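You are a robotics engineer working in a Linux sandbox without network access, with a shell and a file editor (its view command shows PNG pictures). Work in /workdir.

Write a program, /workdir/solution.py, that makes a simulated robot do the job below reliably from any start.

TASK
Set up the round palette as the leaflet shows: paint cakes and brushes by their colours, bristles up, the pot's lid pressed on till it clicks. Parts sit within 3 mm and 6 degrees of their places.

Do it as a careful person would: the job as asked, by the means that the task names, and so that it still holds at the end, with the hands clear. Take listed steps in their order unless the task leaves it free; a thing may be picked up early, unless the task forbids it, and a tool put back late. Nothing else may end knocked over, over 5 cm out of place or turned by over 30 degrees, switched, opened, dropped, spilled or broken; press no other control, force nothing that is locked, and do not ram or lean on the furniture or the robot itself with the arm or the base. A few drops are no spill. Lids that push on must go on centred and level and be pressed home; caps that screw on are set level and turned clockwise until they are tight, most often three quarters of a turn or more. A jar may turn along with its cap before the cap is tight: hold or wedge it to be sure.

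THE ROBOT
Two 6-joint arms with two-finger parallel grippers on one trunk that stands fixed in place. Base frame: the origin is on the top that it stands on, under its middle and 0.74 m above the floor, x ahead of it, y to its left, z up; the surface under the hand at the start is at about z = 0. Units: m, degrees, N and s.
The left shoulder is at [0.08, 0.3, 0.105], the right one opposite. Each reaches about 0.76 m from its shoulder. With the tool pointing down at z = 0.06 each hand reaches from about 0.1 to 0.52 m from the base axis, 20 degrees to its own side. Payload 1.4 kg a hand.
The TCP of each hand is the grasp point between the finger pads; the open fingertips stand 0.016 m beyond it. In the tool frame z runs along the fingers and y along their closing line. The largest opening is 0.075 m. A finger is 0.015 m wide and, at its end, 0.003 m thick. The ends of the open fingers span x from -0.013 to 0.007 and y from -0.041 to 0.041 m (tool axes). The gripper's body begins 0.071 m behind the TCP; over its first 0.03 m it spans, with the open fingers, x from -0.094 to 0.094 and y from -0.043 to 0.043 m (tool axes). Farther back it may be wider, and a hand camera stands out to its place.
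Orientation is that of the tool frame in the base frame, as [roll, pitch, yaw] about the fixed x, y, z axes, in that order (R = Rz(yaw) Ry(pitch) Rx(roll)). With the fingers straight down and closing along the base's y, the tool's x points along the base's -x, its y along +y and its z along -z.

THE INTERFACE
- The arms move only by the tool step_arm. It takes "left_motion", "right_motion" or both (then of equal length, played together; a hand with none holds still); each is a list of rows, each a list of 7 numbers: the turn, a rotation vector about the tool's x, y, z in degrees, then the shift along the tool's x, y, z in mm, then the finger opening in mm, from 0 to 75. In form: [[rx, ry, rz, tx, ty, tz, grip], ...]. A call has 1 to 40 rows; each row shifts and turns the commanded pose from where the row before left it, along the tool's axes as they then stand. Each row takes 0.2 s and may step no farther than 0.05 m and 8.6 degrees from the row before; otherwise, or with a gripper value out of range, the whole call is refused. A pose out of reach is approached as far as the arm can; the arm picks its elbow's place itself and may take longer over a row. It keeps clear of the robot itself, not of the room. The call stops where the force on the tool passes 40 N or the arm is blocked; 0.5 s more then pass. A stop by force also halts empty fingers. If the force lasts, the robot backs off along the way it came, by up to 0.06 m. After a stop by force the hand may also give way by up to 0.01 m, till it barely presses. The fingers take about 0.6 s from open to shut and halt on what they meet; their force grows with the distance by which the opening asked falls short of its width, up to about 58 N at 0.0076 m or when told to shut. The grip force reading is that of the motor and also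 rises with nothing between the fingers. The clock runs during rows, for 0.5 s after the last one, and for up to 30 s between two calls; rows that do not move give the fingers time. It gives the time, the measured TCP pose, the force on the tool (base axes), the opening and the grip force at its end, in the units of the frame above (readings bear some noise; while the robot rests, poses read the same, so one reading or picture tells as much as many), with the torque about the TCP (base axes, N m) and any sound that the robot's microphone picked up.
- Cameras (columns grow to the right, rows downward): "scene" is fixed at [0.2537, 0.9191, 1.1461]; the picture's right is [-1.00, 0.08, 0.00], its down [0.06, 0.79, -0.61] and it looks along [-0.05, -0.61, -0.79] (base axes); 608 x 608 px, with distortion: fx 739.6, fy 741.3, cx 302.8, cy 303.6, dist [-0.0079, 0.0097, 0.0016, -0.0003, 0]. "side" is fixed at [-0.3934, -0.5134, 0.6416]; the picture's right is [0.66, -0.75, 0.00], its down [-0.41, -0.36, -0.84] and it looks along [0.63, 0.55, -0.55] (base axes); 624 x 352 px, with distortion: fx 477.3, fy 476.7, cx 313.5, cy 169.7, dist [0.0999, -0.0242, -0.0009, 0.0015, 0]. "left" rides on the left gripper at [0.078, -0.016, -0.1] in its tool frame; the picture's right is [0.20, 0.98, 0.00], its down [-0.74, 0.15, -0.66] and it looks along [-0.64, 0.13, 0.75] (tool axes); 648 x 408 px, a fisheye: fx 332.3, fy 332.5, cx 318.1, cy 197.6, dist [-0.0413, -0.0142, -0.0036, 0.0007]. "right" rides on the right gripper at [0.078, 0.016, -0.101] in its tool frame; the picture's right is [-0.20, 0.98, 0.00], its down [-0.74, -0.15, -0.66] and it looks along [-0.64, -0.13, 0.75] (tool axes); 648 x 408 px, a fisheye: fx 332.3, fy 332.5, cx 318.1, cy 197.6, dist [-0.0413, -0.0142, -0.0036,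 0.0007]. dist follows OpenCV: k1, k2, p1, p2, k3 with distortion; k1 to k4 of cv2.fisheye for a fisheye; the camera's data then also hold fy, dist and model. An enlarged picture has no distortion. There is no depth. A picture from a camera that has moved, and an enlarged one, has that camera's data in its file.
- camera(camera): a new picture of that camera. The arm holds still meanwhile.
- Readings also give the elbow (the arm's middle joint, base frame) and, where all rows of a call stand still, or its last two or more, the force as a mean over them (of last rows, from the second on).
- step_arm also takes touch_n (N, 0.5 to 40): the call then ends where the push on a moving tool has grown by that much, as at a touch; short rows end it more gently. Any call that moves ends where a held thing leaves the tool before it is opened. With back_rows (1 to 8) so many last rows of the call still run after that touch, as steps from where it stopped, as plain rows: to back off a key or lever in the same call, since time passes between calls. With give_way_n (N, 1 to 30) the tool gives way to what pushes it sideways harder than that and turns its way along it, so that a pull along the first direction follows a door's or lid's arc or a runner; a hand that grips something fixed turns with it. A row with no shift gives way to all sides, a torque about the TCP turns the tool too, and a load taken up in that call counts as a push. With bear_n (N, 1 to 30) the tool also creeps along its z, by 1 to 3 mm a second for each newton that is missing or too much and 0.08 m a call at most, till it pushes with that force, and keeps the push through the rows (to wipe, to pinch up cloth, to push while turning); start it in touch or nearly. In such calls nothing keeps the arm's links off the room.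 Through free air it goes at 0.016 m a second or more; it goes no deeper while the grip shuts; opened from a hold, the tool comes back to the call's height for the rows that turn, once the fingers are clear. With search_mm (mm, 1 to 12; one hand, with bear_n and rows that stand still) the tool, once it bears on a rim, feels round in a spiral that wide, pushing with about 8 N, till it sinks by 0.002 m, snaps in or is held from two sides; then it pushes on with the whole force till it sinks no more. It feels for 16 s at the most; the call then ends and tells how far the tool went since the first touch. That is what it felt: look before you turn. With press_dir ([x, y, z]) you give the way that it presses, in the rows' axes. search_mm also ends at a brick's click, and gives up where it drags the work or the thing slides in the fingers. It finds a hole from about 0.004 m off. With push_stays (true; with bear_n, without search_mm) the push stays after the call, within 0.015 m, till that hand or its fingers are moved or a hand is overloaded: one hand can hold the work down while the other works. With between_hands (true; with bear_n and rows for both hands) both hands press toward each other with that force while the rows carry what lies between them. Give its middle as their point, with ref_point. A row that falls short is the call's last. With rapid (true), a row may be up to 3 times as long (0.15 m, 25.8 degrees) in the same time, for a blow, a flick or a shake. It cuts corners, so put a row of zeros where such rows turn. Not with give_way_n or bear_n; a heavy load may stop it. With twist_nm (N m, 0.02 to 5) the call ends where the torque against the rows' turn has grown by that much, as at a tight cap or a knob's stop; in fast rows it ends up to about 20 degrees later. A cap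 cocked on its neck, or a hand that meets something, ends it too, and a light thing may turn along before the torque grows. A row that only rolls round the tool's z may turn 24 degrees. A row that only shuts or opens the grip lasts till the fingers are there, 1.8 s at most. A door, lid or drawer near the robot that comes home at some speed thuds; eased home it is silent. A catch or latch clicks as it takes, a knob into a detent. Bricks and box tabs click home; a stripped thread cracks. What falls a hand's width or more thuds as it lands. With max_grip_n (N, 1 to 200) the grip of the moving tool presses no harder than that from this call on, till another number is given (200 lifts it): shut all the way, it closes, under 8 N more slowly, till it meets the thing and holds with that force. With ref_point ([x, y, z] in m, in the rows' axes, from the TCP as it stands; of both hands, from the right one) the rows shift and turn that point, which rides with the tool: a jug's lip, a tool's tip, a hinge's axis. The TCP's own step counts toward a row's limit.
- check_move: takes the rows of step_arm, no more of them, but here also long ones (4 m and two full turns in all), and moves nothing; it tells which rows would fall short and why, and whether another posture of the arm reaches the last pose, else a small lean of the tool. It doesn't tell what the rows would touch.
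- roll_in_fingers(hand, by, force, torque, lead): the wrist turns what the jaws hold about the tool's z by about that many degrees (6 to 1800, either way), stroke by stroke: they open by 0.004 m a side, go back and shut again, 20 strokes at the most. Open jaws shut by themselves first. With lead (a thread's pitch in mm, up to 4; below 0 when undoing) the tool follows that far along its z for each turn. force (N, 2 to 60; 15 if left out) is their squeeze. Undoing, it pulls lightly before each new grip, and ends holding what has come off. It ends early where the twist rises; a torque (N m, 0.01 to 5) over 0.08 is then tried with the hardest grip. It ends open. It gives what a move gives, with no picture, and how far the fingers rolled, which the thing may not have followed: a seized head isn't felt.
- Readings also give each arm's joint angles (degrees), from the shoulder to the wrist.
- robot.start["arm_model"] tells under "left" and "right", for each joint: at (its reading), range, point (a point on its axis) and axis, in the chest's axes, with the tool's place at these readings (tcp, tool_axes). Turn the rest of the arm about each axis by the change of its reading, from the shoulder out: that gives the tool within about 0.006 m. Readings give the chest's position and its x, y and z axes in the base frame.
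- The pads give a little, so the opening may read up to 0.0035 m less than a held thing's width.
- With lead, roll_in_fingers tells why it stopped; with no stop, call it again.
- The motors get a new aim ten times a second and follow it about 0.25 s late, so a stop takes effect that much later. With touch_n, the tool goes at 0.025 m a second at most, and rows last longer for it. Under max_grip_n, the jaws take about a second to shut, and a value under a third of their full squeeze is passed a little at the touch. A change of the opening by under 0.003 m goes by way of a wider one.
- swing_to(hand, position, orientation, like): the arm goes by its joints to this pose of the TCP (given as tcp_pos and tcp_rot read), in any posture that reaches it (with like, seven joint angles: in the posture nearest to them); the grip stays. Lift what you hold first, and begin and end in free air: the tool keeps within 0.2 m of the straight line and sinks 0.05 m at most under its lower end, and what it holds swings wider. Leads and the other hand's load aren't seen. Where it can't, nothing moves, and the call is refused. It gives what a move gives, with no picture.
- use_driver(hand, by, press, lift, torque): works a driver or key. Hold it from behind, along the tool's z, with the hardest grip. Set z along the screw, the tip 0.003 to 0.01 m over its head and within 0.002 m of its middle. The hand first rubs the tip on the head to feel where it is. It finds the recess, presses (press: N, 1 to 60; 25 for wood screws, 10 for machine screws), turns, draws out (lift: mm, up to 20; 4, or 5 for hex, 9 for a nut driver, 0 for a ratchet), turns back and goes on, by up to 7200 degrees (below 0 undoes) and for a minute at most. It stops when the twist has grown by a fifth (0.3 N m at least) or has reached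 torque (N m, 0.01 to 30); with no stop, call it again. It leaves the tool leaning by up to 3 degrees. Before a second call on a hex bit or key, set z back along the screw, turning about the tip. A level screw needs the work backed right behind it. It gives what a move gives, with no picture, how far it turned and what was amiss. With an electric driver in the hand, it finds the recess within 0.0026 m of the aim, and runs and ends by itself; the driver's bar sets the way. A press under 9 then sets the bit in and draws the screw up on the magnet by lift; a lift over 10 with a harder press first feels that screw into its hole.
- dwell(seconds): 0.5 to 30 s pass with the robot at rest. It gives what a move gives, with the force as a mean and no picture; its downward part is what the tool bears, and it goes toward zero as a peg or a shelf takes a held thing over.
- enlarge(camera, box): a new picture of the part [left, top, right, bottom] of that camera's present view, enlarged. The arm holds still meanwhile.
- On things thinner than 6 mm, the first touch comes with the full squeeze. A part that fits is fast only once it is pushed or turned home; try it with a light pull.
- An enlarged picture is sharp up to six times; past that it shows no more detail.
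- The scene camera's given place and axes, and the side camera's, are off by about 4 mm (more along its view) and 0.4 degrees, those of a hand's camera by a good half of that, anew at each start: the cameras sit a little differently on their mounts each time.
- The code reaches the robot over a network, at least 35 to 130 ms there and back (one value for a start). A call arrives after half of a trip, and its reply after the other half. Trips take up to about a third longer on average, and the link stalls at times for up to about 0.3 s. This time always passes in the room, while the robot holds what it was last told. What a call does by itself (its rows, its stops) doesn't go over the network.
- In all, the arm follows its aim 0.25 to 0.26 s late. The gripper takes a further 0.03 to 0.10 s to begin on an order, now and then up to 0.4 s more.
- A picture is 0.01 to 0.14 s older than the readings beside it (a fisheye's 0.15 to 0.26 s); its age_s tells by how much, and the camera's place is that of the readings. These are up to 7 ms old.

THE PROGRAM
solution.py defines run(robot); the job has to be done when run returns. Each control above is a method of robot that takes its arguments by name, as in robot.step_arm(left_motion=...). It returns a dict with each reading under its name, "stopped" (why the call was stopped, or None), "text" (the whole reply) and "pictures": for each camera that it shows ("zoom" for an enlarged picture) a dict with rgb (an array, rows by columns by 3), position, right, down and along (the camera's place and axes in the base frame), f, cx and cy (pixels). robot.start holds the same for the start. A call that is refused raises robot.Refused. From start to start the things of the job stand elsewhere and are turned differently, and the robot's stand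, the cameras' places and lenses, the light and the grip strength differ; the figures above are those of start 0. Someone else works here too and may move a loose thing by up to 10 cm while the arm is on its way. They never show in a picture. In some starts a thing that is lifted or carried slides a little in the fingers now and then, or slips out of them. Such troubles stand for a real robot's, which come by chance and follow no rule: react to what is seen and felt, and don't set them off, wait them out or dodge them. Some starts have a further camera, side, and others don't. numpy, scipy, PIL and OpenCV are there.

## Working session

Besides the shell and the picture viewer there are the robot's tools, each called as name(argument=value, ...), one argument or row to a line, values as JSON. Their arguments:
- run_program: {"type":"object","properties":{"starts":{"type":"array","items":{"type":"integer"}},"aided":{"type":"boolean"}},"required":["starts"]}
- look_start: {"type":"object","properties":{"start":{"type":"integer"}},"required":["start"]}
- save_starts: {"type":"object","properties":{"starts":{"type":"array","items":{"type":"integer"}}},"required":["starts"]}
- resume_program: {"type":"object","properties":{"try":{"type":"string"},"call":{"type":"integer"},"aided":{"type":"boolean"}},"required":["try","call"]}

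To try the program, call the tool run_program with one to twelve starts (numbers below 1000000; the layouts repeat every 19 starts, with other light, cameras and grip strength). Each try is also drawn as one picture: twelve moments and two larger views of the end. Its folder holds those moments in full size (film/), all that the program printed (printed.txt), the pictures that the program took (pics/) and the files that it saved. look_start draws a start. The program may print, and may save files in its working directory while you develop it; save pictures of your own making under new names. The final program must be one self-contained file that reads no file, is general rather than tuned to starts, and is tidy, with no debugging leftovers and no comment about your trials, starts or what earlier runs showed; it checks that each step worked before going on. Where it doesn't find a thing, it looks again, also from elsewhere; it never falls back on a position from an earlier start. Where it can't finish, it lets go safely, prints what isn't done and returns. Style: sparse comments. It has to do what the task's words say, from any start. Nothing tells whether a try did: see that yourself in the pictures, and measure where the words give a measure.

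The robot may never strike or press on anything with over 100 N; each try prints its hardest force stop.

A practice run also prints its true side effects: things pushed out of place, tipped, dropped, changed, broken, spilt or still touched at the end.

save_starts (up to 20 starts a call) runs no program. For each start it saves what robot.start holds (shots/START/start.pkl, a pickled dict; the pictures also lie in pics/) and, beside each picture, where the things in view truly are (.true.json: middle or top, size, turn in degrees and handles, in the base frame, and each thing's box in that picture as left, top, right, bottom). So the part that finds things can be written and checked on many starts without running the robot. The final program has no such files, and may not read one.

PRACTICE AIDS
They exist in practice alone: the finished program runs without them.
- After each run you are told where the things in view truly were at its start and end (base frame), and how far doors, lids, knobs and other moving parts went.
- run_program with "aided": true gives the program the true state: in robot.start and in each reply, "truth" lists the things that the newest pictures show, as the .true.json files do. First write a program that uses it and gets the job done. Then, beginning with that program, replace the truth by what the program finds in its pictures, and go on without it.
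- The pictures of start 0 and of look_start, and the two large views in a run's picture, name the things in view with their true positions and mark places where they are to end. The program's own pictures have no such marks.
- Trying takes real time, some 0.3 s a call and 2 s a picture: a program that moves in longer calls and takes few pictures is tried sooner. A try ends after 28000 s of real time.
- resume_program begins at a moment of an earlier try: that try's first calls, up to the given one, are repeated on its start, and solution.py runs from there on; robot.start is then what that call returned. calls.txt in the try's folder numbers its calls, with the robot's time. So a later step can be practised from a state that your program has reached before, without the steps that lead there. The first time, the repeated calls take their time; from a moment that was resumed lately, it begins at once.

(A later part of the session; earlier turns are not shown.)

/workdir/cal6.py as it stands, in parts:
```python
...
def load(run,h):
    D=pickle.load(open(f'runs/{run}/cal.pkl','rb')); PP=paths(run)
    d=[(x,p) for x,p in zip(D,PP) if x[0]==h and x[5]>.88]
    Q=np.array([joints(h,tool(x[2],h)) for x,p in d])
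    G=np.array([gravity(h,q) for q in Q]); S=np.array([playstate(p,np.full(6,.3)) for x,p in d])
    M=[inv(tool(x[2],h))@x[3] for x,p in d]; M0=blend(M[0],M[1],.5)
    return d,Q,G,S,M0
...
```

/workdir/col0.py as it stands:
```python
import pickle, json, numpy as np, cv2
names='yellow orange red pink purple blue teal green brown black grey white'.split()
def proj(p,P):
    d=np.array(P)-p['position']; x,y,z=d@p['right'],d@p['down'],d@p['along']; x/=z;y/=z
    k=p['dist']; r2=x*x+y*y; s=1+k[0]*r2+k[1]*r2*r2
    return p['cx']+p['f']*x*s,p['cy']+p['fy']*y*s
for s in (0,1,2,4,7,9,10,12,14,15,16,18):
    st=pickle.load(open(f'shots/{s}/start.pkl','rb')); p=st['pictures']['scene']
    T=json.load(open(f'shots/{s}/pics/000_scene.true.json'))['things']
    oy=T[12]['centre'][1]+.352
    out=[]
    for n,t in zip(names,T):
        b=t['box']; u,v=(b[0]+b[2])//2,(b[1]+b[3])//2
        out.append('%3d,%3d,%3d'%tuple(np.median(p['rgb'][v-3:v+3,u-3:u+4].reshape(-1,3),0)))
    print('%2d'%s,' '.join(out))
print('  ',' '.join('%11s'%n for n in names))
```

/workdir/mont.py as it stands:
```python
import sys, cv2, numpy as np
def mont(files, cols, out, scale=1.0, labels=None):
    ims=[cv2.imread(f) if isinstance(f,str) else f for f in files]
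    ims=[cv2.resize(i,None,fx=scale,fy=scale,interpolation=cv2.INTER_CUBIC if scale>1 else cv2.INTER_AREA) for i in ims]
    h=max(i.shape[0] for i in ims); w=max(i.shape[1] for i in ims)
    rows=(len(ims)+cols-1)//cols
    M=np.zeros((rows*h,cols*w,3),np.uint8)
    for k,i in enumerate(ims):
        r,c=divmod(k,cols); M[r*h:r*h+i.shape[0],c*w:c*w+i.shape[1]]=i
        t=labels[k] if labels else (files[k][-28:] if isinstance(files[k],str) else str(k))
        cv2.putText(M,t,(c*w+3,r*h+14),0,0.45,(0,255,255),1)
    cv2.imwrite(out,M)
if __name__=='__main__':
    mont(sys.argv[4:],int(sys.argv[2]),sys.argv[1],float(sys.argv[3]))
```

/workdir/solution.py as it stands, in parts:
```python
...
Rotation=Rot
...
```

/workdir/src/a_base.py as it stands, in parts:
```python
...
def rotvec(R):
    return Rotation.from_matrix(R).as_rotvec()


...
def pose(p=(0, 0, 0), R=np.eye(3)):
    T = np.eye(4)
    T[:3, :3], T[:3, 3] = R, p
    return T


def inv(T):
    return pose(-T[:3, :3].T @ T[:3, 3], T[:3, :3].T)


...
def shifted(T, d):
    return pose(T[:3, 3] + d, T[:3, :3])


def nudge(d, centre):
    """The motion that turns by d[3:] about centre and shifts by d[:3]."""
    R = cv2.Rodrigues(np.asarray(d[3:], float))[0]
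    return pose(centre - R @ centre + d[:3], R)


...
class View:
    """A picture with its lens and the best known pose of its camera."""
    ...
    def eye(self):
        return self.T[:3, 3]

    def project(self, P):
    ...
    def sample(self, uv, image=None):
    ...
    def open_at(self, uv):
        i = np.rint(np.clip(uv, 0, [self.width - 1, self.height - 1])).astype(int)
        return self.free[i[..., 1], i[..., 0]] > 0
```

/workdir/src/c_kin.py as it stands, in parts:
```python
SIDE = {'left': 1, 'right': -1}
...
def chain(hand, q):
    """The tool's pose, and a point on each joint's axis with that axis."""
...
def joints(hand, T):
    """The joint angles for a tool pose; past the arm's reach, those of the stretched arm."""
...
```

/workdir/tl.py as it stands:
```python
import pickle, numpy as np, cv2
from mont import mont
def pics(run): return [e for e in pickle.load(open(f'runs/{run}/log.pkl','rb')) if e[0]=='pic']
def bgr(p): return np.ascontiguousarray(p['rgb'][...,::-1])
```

View /workdir/v/a.png

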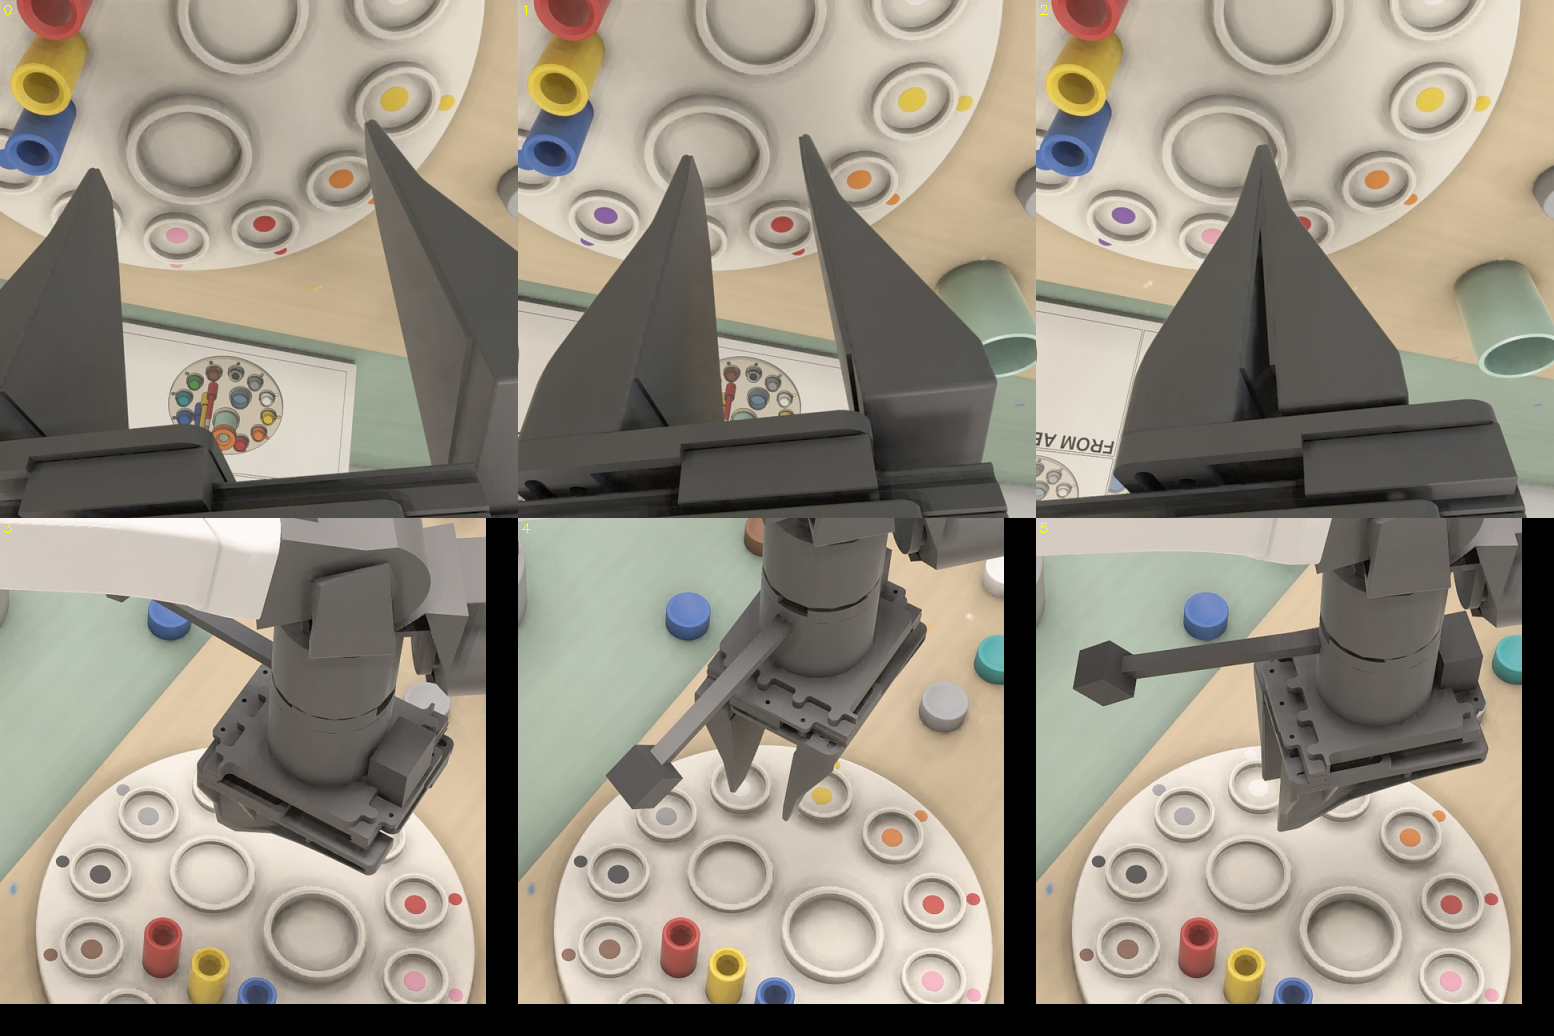

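```bash
cd /workdir && cat > fing2.py <<'E'
from tl import *
exec(open('src/a_base.py').read())
np.set_printoptions(precision=1,suppress=True,linewidth=170)
a=[e for e in pics('005_start4') if e[3]=='finger']
def tool(r,h): return pose(r[h+'_tcp_pos'],Rotation.from_euler('xyz',r[h+'_tcp_rot'],degrees=True).as_matrix())
V=[];W=[]
e0=[e for e in pics('005_start4') if e[3]=='cal'][0]; M0=inv(tool(e0[5],'right'))@View(e0[4]).T; print(M0.round(4))
M=M0@nudge(np.r_[.00081,-.00228,-.00553,np.radians([.06,-.02,-.1])],np.zeros(3)); print(M.round(4))
for e in a:
    v=View(e[4]); v.T=M@inv(M0)@inv(tool(e[5],'right'))@v.T; V.append(v); W.append(e[5]['right_gripper_width'])
print(W); eye=V[0].eye; t=np.arange(-.8,.6,.0005)
for b in [35.6,35.8,36,36.2,36.4,36.7,37,37.5,38,39,40,41,42,43,44,45,46,48,50,53,56,59,62]:
    d=np.array([-np.sin(np.radians(b)),0,np.cos(np.radians(b))]); tr=[]
    for v in V:
        uv=v.project(eye+d+t[:,None]*Y); g=v.sample(uv).max(1); ok=v.open_at(uv); dark=(g<85)
        k=np.flatnonzero((dark[1:]!=dark[:-1])&ok[1:]&ok[:-1]); tr.append([(t[i]+.00025,dark[i+1]) for i in k])
    rho=abs(eye[0]/d[0]); out=[]
    # group: (finger side, edge)
    G={}
    for w,T in zip(W,tr):
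        for tt,enter in T:
            y=eye[1]+tt*rho; side=1 if y>0 else -1
            if w<.005 and (enter==(side>0)): continue
            if abs(abs(y)-w/2)>.035: continue
            G.setdefault((side,'in' if enter==(side>0) else 'out'),[]).append((w,tt))
    s='b %.1f '%b
    for kind in('out','in'):
        A=[];B=[]
        for side in(-1,1):
            for w,tt in G.get((side,kind),[]):
                if kind=='in' and side*(eye[1]-side*w/2)>-.01: continue
                A.append([tt,-side]); B.append(side*w/2-eye[1])
        if len(A)>3:
            A=np.array(A);B=np.array(B); A=np.c_[A,np.ones(len(A))]
            x=least_squares(lambda x:(A@x-B)*1e3,[.12,0,0],loss='cauchy',f_scale=.2); P=eye+d*x.x[0]
            s+=' | %s x %.1f z %.1f y %.1f dy %.1f n%d e%.2f'%(kind,P[0]*1e3,P[2]*1e3,x.x[1]*1e3,x.x[2]*1e3,len(A),np.median(abs(x.fun)))
    print(s)
E
python3 fing2.py
```

```text
[[-0.2 -0.7 -0.6  0.1]
 [ 1.  -0.2 -0.1  0. ]
 [ 0.  -0.7  0.8 -0.1]
 [ 0.   0.   0.   1. ]]
[[-0.2 -0.7 -0.6  0.1]
 [ 1.  -0.2 -0.1  0. ]
 [ 0.  -0.7  0.8 -0.1]
 [ 0.   0.   0.   1. ]]
[0.0752, 0.0548, 0.0304, 0.0119, 0.0002]
b 35.6  | out x 6.3 z 3.3 y 4.6 dy -0.5 n21 e7.57 | in x -2.6 z 15.8 y -4.2 dy 4.2 n9 e0.33
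b 35.8  | out x 6.0 z 3.0 y 4.8 dy -0.5 n24 e10.14 | in x -3.2 z 15.8 y 0.3 dy -0.4 n9 e0.30
b 36.0  | out x 9.4 z -2.4 y 0.6 dy 1.8 n25 e6.96 | in x -3.8 z 15.8 y 0.4 dy -0.4 n8 e0.28
b 36.2  | out x 9.3 z -3.1 y 0.6 dy 2.0 n24 e7.10 | in x -4.5 z 15.7 y -1.7 dy 1.6 n8 e0.29
b 36.4  | out x 5.9 z 0.8 y 5.1 dy -0.6 n24 e8.18 | in x -4.9 z 15.4 y 0.3 dy -0.5 n8 e0.29
b 36.7  | out x 9.3 z -4.9 y 4.2 dy -1.2 n24 e8.92 | in x 82.9 z -103.6 y -37.6 dy -18.3 n8 e0.00
b 37.0  | out x 6.0 z -1.5 y 5.6 dy -0.6 n21 e1.79 | in x 6.3 z -2.0 y -4.2 dy -2.1 n8 e1.44
b 37.5  | out x 6.1 z -3.6 y 5.8 dy -0.6 n18 e0.86 | in x -8.2 z 15.2 y 0.6 dy -0.4 n8 e0.45
b 38.0  | out x 6.1 z -5.3 y 6.1 dy -0.6 n12 e0.22 | in x -8.4 z 13.2 y 0.4 dy -0.4 n6 e0.17
b 39.0  | out x 6.0 z -8.6 y 6.8 dy -0.6 n10 e0.10 | in x -10.2 z 11.4 y 0.4 dy -0.4 n5 e0.04
b 40.0  | out x 6.2 z -12.2 y 7.4 dy -0.6 n22 e3.66 | in x -12.0 z 9.4 y -0.3 dy 0.4 n9 e0.36
b 41.0  | out x 5.8 z -14.9 y 8.9 dy -0.5 n20 e4.49 | in x -13.2 z 6.9 y -6.2 dy 6.1 n9 e0.27
b 42.0  | out x 6.3 z -18.5 y 9.9 dy -0.6 n10 e0.09 | in x -15.4 z 5.6 y 0.5 dy -0.4 n6 e0.07
b 43.0  | out x 5.7 z -20.8 y 21.3 dy -10.3 n13 e8.03 | in x -16.8 z 3.3 y 0.4 dy -0.5 n7 e0.15
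b 44.0  | out x 5.8 z -23.7 y 5.9 dy 6.3 n16 e12.81 | in x -18.9 z 1.8 y 0.6 dy -0.4 n8 e0.38
b 45.0  | out x 6.5 z -27.2 y 13.5 dy -0.5 n11 e0.11 | in x -20.7 z 0.0 y 0.7 dy -0.4 n5 e0.04
b 46.0  | out x 6.6 z -30.0 y 14.6 dy -0.5 n9 e0.10 | in x -22.3 z -2.0 y 0.8 dy -0.5 n5 e0.04
b 48.0  | out x 6.5 z -34.9 y 16.7 dy -0.5 n10 e0.11 | in x -25.8 z -5.8 y 1.0 dy -0.5 n6 e0.17
b 50.0  | out x 15.5 z -47.0 y 15.0 dy -3.1 n9 e0.87 | in x -29.6 z -9.2 y 1.3 dy -0.4 n5 e0.05
b 53.0  | out x 6.8 z -46.3 y 1.2 dy -20.7 n10 e5.81 | in x -27.8 z -20.2 y -0.2 dy -1.1 n6 e0.46
b 56.0  | out x 9.9 z -54.4 y 8.4 dy 11.4 n10 e6.61 | in x -38.0 z -22.0 y 1.5 dy -0.7 n5 e0.05
b 59.0  | out x 82.9 z -103.6 y -26.4 dy -29.5 n18 e9.72 | in x -42.9 z -28.0 y 1.7 dy -0.7 n9 e8.48
b 62.0  | out x 17.0 z -68.6 y -5.1 dy -28.6 n14 e17.09 | in x -42.4 z -37.0 y 0.6 dy -1.1 n9 e4.70
```

```bash
cd /workdir
cat > cal7.py <<'E'
import pickle,sys
from cal6 import *
import cal3
names=dict(pal=[.03,.03,.03,1e-5,1e-5,1],off=[4]*6,sag=[.01,.1,.2,.3,.3,.1],play=[.3]+[1e-5]*5,mount=[.002,.002,.003]+[.3]*3,gain=[1e-5]*6,gs=[1e-5]*3+[.2]*3,pre=[1e-8]*6,tool=[1e-8]*6,lin=[1e-8]*6)
DATA={(r,h):load(r,h) for r in('006_start4','006_start3','006_start14') for h in SIDE}
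def fit(run,oy,h,show,**over):
    d,Q,G,S,M0=DATA[run,h]; sig=np.concatenate([over.get(k,v) for k,v in names.items()]); act=sig>2e-5
    def parts(x):
        y=np.zeros(len(sig)); y[act]=x; return dict(zip(names,(y*sig).reshape(-1,6)))
    TT=[tool(x[2],h) for x,_ in d]
    def errs(x):
        p=parts(x); T0=pose(np.array([.313,.008+oy,.022])+p['pal'][:3],Rotation.from_rotvec(p['pal'][3:],degrees=True).as_matrix())
        M=M0@nudge(np.r_[p['mount'][:3],np.radians(p['mount'][3:])],np.zeros(3)); o=[]
        for (x,_),q,g,s,T in zip(d,Q,G,S,TT):
            if 'pre' in over: q=joints(h,shifted(T,p['pre'][:3]))
            qq=q+p['off']+p['sag']*g+p['play']*s+p['gain']*(q-Q.mean(0))/50+p['gs']*np.tanh(g/.1)
            A=chain(h,qq)[0]; A=shifted(A,A[:3,:3]@p['tool'][:3]+p['lin'][:3]*(A[:3,3]-[.3,oy,.15])); B=T0@x[4]@inv(M)
            o.append(np.r_[(B[:3,3]-A[:3,3])*1e3,np.degrees(rotvec(B[:3,:3]@A[:3,:3].T))])
        return np.array(o)
    s=least_squares(lambda x:np.r_[(errs(x)*[3,3,3,15,15,15]).ravel(),x],np.zeros(act.sum()),max_nfev=6); p=parts(s.x)
    for k in('pal','mount','pre','tool','lin'): p[k][:3]*=1e3
    if show: print('   ',errs(s.x).std(0),' '.join(f'{k} {p[k]}' for k in show))
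    return s.cost
for over,show in eval(sys.argv[1]):
    print(over,np.round([fit(run,oy,h,show,**over) for run,oy in (('006_start4',-.1),('006_start3',0),('006_start14',-.2)) for h in SIDE]))
E
time python3 cal7.py "[({},0),(dict(pre=[.02]*3+[0]*3),0),(dict(pal=[.03]*3+[1,1,1]),('pal',)),(dict(gain=[.5]*6),0),(dict(lin=[.02]*3+[0]*3),0),(dict(pal=[.03]*3+[1,1,1],pre=[.02]*3+[0]*3),0),(dict(pal=[.03]*3+[1,1,1],gain=[.3]*6),0),(dict(pal=[.03]*3+[1,1,1],lin=[.02]*3+[0]*3),0)]"
```

```text
{} [567. 374. 169. 704. 264. 463.]
{'pre': [0.02, 0.02, 0.02, 0, 0, 0]} [560. 373. 151. 599. 255. 436.]
    [0.28 0.28 0.33 0.04 0.06 0.07] pal [-4.98  1.63  0.43  0.01  1.07  0.03]
    [0.28 0.33 0.3  0.06 0.04 0.08] pal [17.02  1.34 -0.87  0.31  0.6   0.06]
    [0.32 0.26 0.2  0.04 0.07 0.06] pal [11.05  0.68  0.96 -0.08  0.51 -0.03]
    [0.43 0.44 0.34 0.05 0.06 0.1 ] pal [11.76  2.39 -4.4   0.15  1.04  0.05]
    [0.45 0.61 0.46 0.07 0.06 0.09] pal [-10.73  -3.29   2.95  -0.12   0.54   0.09]
    [0.49 0.37 0.42 0.14 0.08 0.08] pal [27.89  1.59 -2.07  0.39  0.63  0.03]
{'pal': [0.03, 0.03, 0.03, 1, 1, 1]} [ 71.  83.  65. 126. 137. 186.]
{'gain': [0.5, 0.5, 0.5, 0.5, 0.5, 0.5]} [554. 363. 161. 667. 218. 431.]
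{'lin': [0.02, 0.02, 0.02, 0, 0, 0]} [544. 357. 161. 682. 225. 445.]
{'pal': [0.03, 0.03, 0.03, 1, 1, 1], 'pre': [0.02, 0.02, 0.02, 0, 0, 0]} [ 70.  80.  63. 122. 123. 152.]
{'pal': [0.03, 0.03, 0.03, 1, 1, 1], 'gain': [0.3, 0.3, 0.3, 0.3, 0.3, 0.3]} [ 68.  78.  63. 109. 104. 169.]
{'pal': [0.03, 0.03, 0.03, 1, 1, 1], 'lin': [0.02, 0.02, 0.02, 0, 0, 0]} [ 70.  78.  63. 118. 104. 185.]
real	0m56.538s
user	0m56.205s
sys	0m0.271s
```

```bash
cd /workdir && mkdir -p old && cp -r src old/src1 && mv cal[1-7].py geo*.py fing*.py col0.py exlib.py old/ && python3 - <<'E'
import pickle,numpy as np
s=pickle.load(open('shots/0/start.pkl','rb'))
print(s.keys())
for h in ('left','right'):
    m=s['arm_model'][h]
    print(h,{k:v for k,v in m.items() if k!='joints'} if isinstance(m,dict) else '')
    for j in (m['joints'] if isinstance(m,dict) and 'joints' in m else m): print('  ',j)
p=s['pictures']['right']; print({k:v for k,v in p.items() if k!='rgb'})
E
cat runs/003_start2/printed.txt | cut -c1-400 | head -30
```

```text
dict_keys(['stopped', 'text', 't', 'left_tcp_pos', 'left_tcp_rot', 'left_wrist_force', 'left_ft_torque', 'left_gripper_width', 'left_finger_force', 'left_joint angles', 'left_elbow', 'right_tcp_pos', 'right_tcp_rot', 'right_wrist_force', 'right_ft_torque', 'right_gripper_width', 'right_finger_force', 'right_joint angles', 'right_elbow', 'chest position', 'chest axes', 'pictures', 'arm_model'])
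left {'at': [0.24, 24.69, 0.0, 74.98, 80.26, 89.92, 0.4], 'range': [[-148.0, 173.0], [-88.0, 118.0], [0.0, 0.0], [2.0, 175.0], [-88.0, 88.0], [2.0, 178.0], [-118.0, 118.0]], 'point': [[0.06, 0.3, -0.0409], [0.08, 0.2999, 0.0], [0.08, 0.2999, 0.0], [0.1903, 0.2994, 0.2399], [0.4419, 0.2984, 0.2579], [0.4815, 0.2982, 0.1839], [0.442, 0.2984, 0.1486]], 'axis': [[0.0, 0.0, -1.0], [0.0042, 1.0, 0.0], [0.0, 0.0, 0.0], [0.0042, 1.0, 0.0], [0.0042, 1.0, 0.0], [1.0, -0.0042, 0.0012], [-0.0012, 0.0014, 1.0]], 'slides': [False, False, False, False, False, False, False], 'tcp': [0.3981, 0.298, 0.0175], 'tool_axes': [[-1.0, -0.0029, -0.0012], [-0.0029, 1.0, -0.0014], [0.0012, -0.0014, -1.0]]}
   at
   range
   point
   axis
   slides
   tcp
   tool_axes
right {'at': [0.27, 24.79, 0.0, 72.9, 81.82, 89.84, 0.25], 'range': [[-148.0, 173.0], [-88.0, 118.0], [0.0, 0.0], [2.0, 175.0], [-88.0, 88.0], [2.0, 178.0], [-118.0, 118.0]], 'point': [[0.06, -0.3, -0.0409], [0.08, -0.2999, 0.0], [0.08, -0.2999, 0.0], [0.1907, -0.2994, 0.2397], [0.4415, -0.2982, 0.2664], [0.4817, -0.298, 0.1927], [0.4425, -0.2981, 0.1571]], 'axis': [[0.0, 0.0, 1.0], [-0.0047, 1.0, 0.0], [0.0, 0.0, 0.0], [-0.0047, 1.0, 0.0], [-0.0047, 1.0, 0.0], [-1.0, -0.0047, -0.0086], [0.0086, 0.0027, -1.0]], 'slides': [False, False, False, False, False, False, False], 'tcp': [0.3996, -0.2978, 0.0257], 'tool_axes': [[-1.0, -0.0004, -0.0086], [-0.0004, 1.0, 0.0027], [0.0086, 0.0027, -1.0]]}
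   at
   range
   point
   axis
   slides
   tcp
   tool_axes
{'position': array([ 0.3212, -0.282 ,  0.2313]), 'right': array([0.2033, 0.9791, 0.0044]), 'down': array([ 0.7327, -0.1552,  0.6626]), 'along': array([ 0.6495, -0.1315, -0.7489]), 'f': 332.3, 'cx': 318.1, 'cy': 197.6, 'fy': 332.5, 'dist': array([-0.0413, -0.0142, -0.0036,  0.0007]), 'model': 'fisheye', 'age_s': 0.221}
[0.3987, -0.298, 0.1306] [179.8, 0.2, 179.9]
zero 0.8 [0.3987, -0.298, 0.1306] [179.8, 0.2, 179.9] [-0.5, 0.3, 0.0] [0.2, 24.9, 0.0, 72.8, 82.1, 89.8, 0.3] 0.0754 0.0 None 0.5
zero 1.7 [0.3987, -0.298, 0.1306] [179.8, 0.2, 179.9] [-0.2, -1.0, -0.5] [0.2, 24.9, 0.0, 72.8, 82.1, 89.8, 0.3] 0.0754 0.0 None 0.5
zero 2.5 [0.3987, -0.298, 0.1306] [179.8, 0.2, 179.9] [0.4, 0.2, -0.3] [0.2, 24.9, 0.0, 72.8, 82.1, 89.8, 0.3] 0.0754 0.0 None 0.6
move 4.0 [0.2971, -0.1975, 0.1304] [179.6, 0.0, -180.0] [1.6, 0.2, 1.5] [19.8, 5.7, 0.0, 97.3, 76.8, 89.6, 19.8] 0.0754 0.1 None 1.0
zero 4.8 [0.2969, -0.1973, 0.1304] [179.6, -0.1, -180.0] [2.2, 0.7, 0.7] [19.8, 5.8, 0.0, 97.3, 76.8, 89.6, 19.8] 0.0754 0.0 None 0.7
zero 5.7 [0.2969, -0.1974, 0.1304] [179.6, -0.1, -180.0] [0.9, 1.3, 0.6] [19.8, 5.8, 0.0, 97.3, 76.8, 89.6, 19.8] 0.0754 0.1 None 0.5
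ax0 +1 6.5 [0.2969, -0.1974, 0.1304] [179.6, -0.1, -180.0] [0.8, 0.2, 0.4] [19.8, 5.7, 0.0, 97.4, 76.8, 89.6, 19.8] 0.0754 0.1 None 1.3
ax0 +1 7.3 [0.2958, -0.1974, 0.1303] [179.6, 0.0, -180.0] [0.7, -0.4, -0.9] [19.9, 5.5, 0.0, 97.6, 76.8, 89.6, 19.9] 0.0754 0.1 None 0.6
ax0 +1 8.2 [0.2949, -0.1972, 0.1307] [179.6, 0.0, -180.0] [0.3, 0.0, 1.1] [20.0, 5.4, 0.0, 97.7, 76.8, 89.6, 20.0] 0.0754 0.1 None 0.6
ax0 +1 9.0 [0.2949, -0.1971, 0.1306] [179.6, 0.0, -180.0] [1.5, -0.7, 0.3] [20.0, 5.4, 0.0, 97.7, 76.8, 89.6, 20.0] 0.0754 0.0 None 0.6
ax0 +1 9.9 [0.2941, -0.1971, 0.1307] [179.6, 0.0, -180.0] [1.6, 0.4, 0.5] [20.1, 5.1, 0.0, 98.0, 76.8, 89.6, 20.1] 0.0754 0.1 None 0.6
ax0 -1 10.7 [0.2946, -0.1971, 0.1307] [179.6, 0.0, -180.0] [-0.8, 0.2, -1.1] [20.1, 5.2, 0.0, 97.8, 76.8, 89.6, 20.1] 0.0754 0.1 None 0.7
ax0 -1 11.6 [0.2951, -0.1968, 0.1302] [179.6, 0.0, -180.0] [-0.9, 0.2, 0.1] [20.0, 5.4, 0.0, 97.8, 76.7, 89.6, 20.0] 0.0754 0.1 None 1.1
ax0 -1 12.4 [0.2965, -0.1971, 0.1303] [179.5, 0.1, 179.9] [-1.5, -1.1, -0.6] [19.9, 5.6, 0.0, 97.5, 76.7, 89.6, 20.0] 0.0754 0.2 None 0.6
ax0 -1 13.3 [0.2979, -0.1964, 0.1305] [179.5, 0.1, 179.9] [0.1, -0.2, -1.3] [19.9, 5.8, 0.0, 97.2, 76.7, 89.6, 20.0] 0.0754 0.0 None 0.5
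ax0 -1 14.1 [0.2988, -0.1971, 0.1306] [179.5, 0.2, 179.8] [-0.1, -0.4, 0.1] [19.8, 5.9, 0.0, 97.1, 76.7, 89.6, 20.0] 0.0754 0.0 None 0.6
ax0 -1 14.9 [0.2998, -0.1968, 0.1307] [179.5, 0.2, 179.8] [-1.7, -0.4, -0.2] [19.7, 6.1, 0.0, 96.8, 76.7, 89.6, 19.9] 0.0754 0.0 None 0.5
ax0 -1 15.8 [0.3012, -0.1964, 0.1304] [179.5, 0.2, 179.8] [-2.5, 0.4, -1.1] [19.7, 6.4, 0.0, 96.5, 76.7, 89.6, 19.9] 0.0754 0.0 None 0.6
ax0 -1 16.6 [0.3025, -0.1966, 0.1305] [179.5, 0.2, 179.7] [-1.5, -0.1, -0.2] [19.6, 6.6, 0.0, 96.3, 76.7, 89.6, 19.8] 0.0754 0.1 None 1.3
ax0 +1 17.5 [0.3013, -0.1966, 0.1303] [179.5, 0.2, 179.8] [1.6, -0.1, 0.4] [19.7, 6.5, 0.0, 96.5, 76.7, 89.6, 19.9] 0.0754 0.1 None 0.6
ax0 +1 18.3 [0.3, -0.197, 0.1301] [179.5, 0.1, 179.9] [1.4, 1.2, 0.9] [19.7, 6.2, 0.0, 96.8, 76.7, 89.6, 19.9] 0.0754 0.1 None 0.7
ax0 +1 19.2 [0.2999, -0.1971, 0.1301] [179.6, 0.1, 179.9] [1.6, 0.5, 0.4] [19.7, 6.3, 0.0, 96.8, 76.7, 89.6, 19.9] 0.0754 0.0 None 0.7
ax1 +1 20.0 [0.299, -0.1966, 0.1299] [179.6, 0.0, 179.9] [0.9, -0.3, 0.5] [19.8, 6.2, 0.0, 97.0, 76.7, 89.6, 19.9] 0.0754 0.1 None 0.7
ax1 +1 20.9 [0.2986, -0.1957, 0.1303] [179.6, 0.0, 180.0] [0.2, -0.2, -0.3] [20.0, 6.2, 0.0, 96.9, 76.8, 89.6, 20.0] 0.0754 0.0 None 0.8
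ax1 +1 21.8 [0.2988, -0.1945, 0.1305] [179.5, 0.1, 180.0] [-1.6, -1.6, -1.0] [20.2, 6.3, 0.0, 96.8, 76.7, 89.6, 20.2] 0.0754 0.1 None 1.4
ax1 +1 22.6 [0.2989, -0.1939, 0.1304] [179.5, 0.1, 180.0] [0.4, -0.7, -0.2] [20.3, 6.2, 0.0, 96.8, 76.8, 89.6, 20.3] 0.0754 0.1 None 0.5
ax1 +1 23.4 [0.2983, -0.1934, 0.1303] [179.5, 0.1, 180.0] [-0.4, -0.1, 0.6] [20.5, 6.2, 0.0, 96.8, 76.8, 89.6, 20.4] 0.0754 0.2 None 0.5
ax1 -1 24.3 [0.2983, -0.1934, 0.1303] [179.5, 0.1, -179.9] [0.6, 0.0, 0.9] [20.5, 6.2, 0.0, 96.8, 76.8, 89.6, 20.4] 0.0754 0.0 None 0.5
ax1 -1 25.1 [0.298, -0.1939, 0.1302] [179.6, 0.0, -180.0] [1.6, 0.9, 0.1] [20.4, 6.2, 0.0, 96.9, 76.8, 89.6, 20.4] 0.0754 0.1 None 0.6
```

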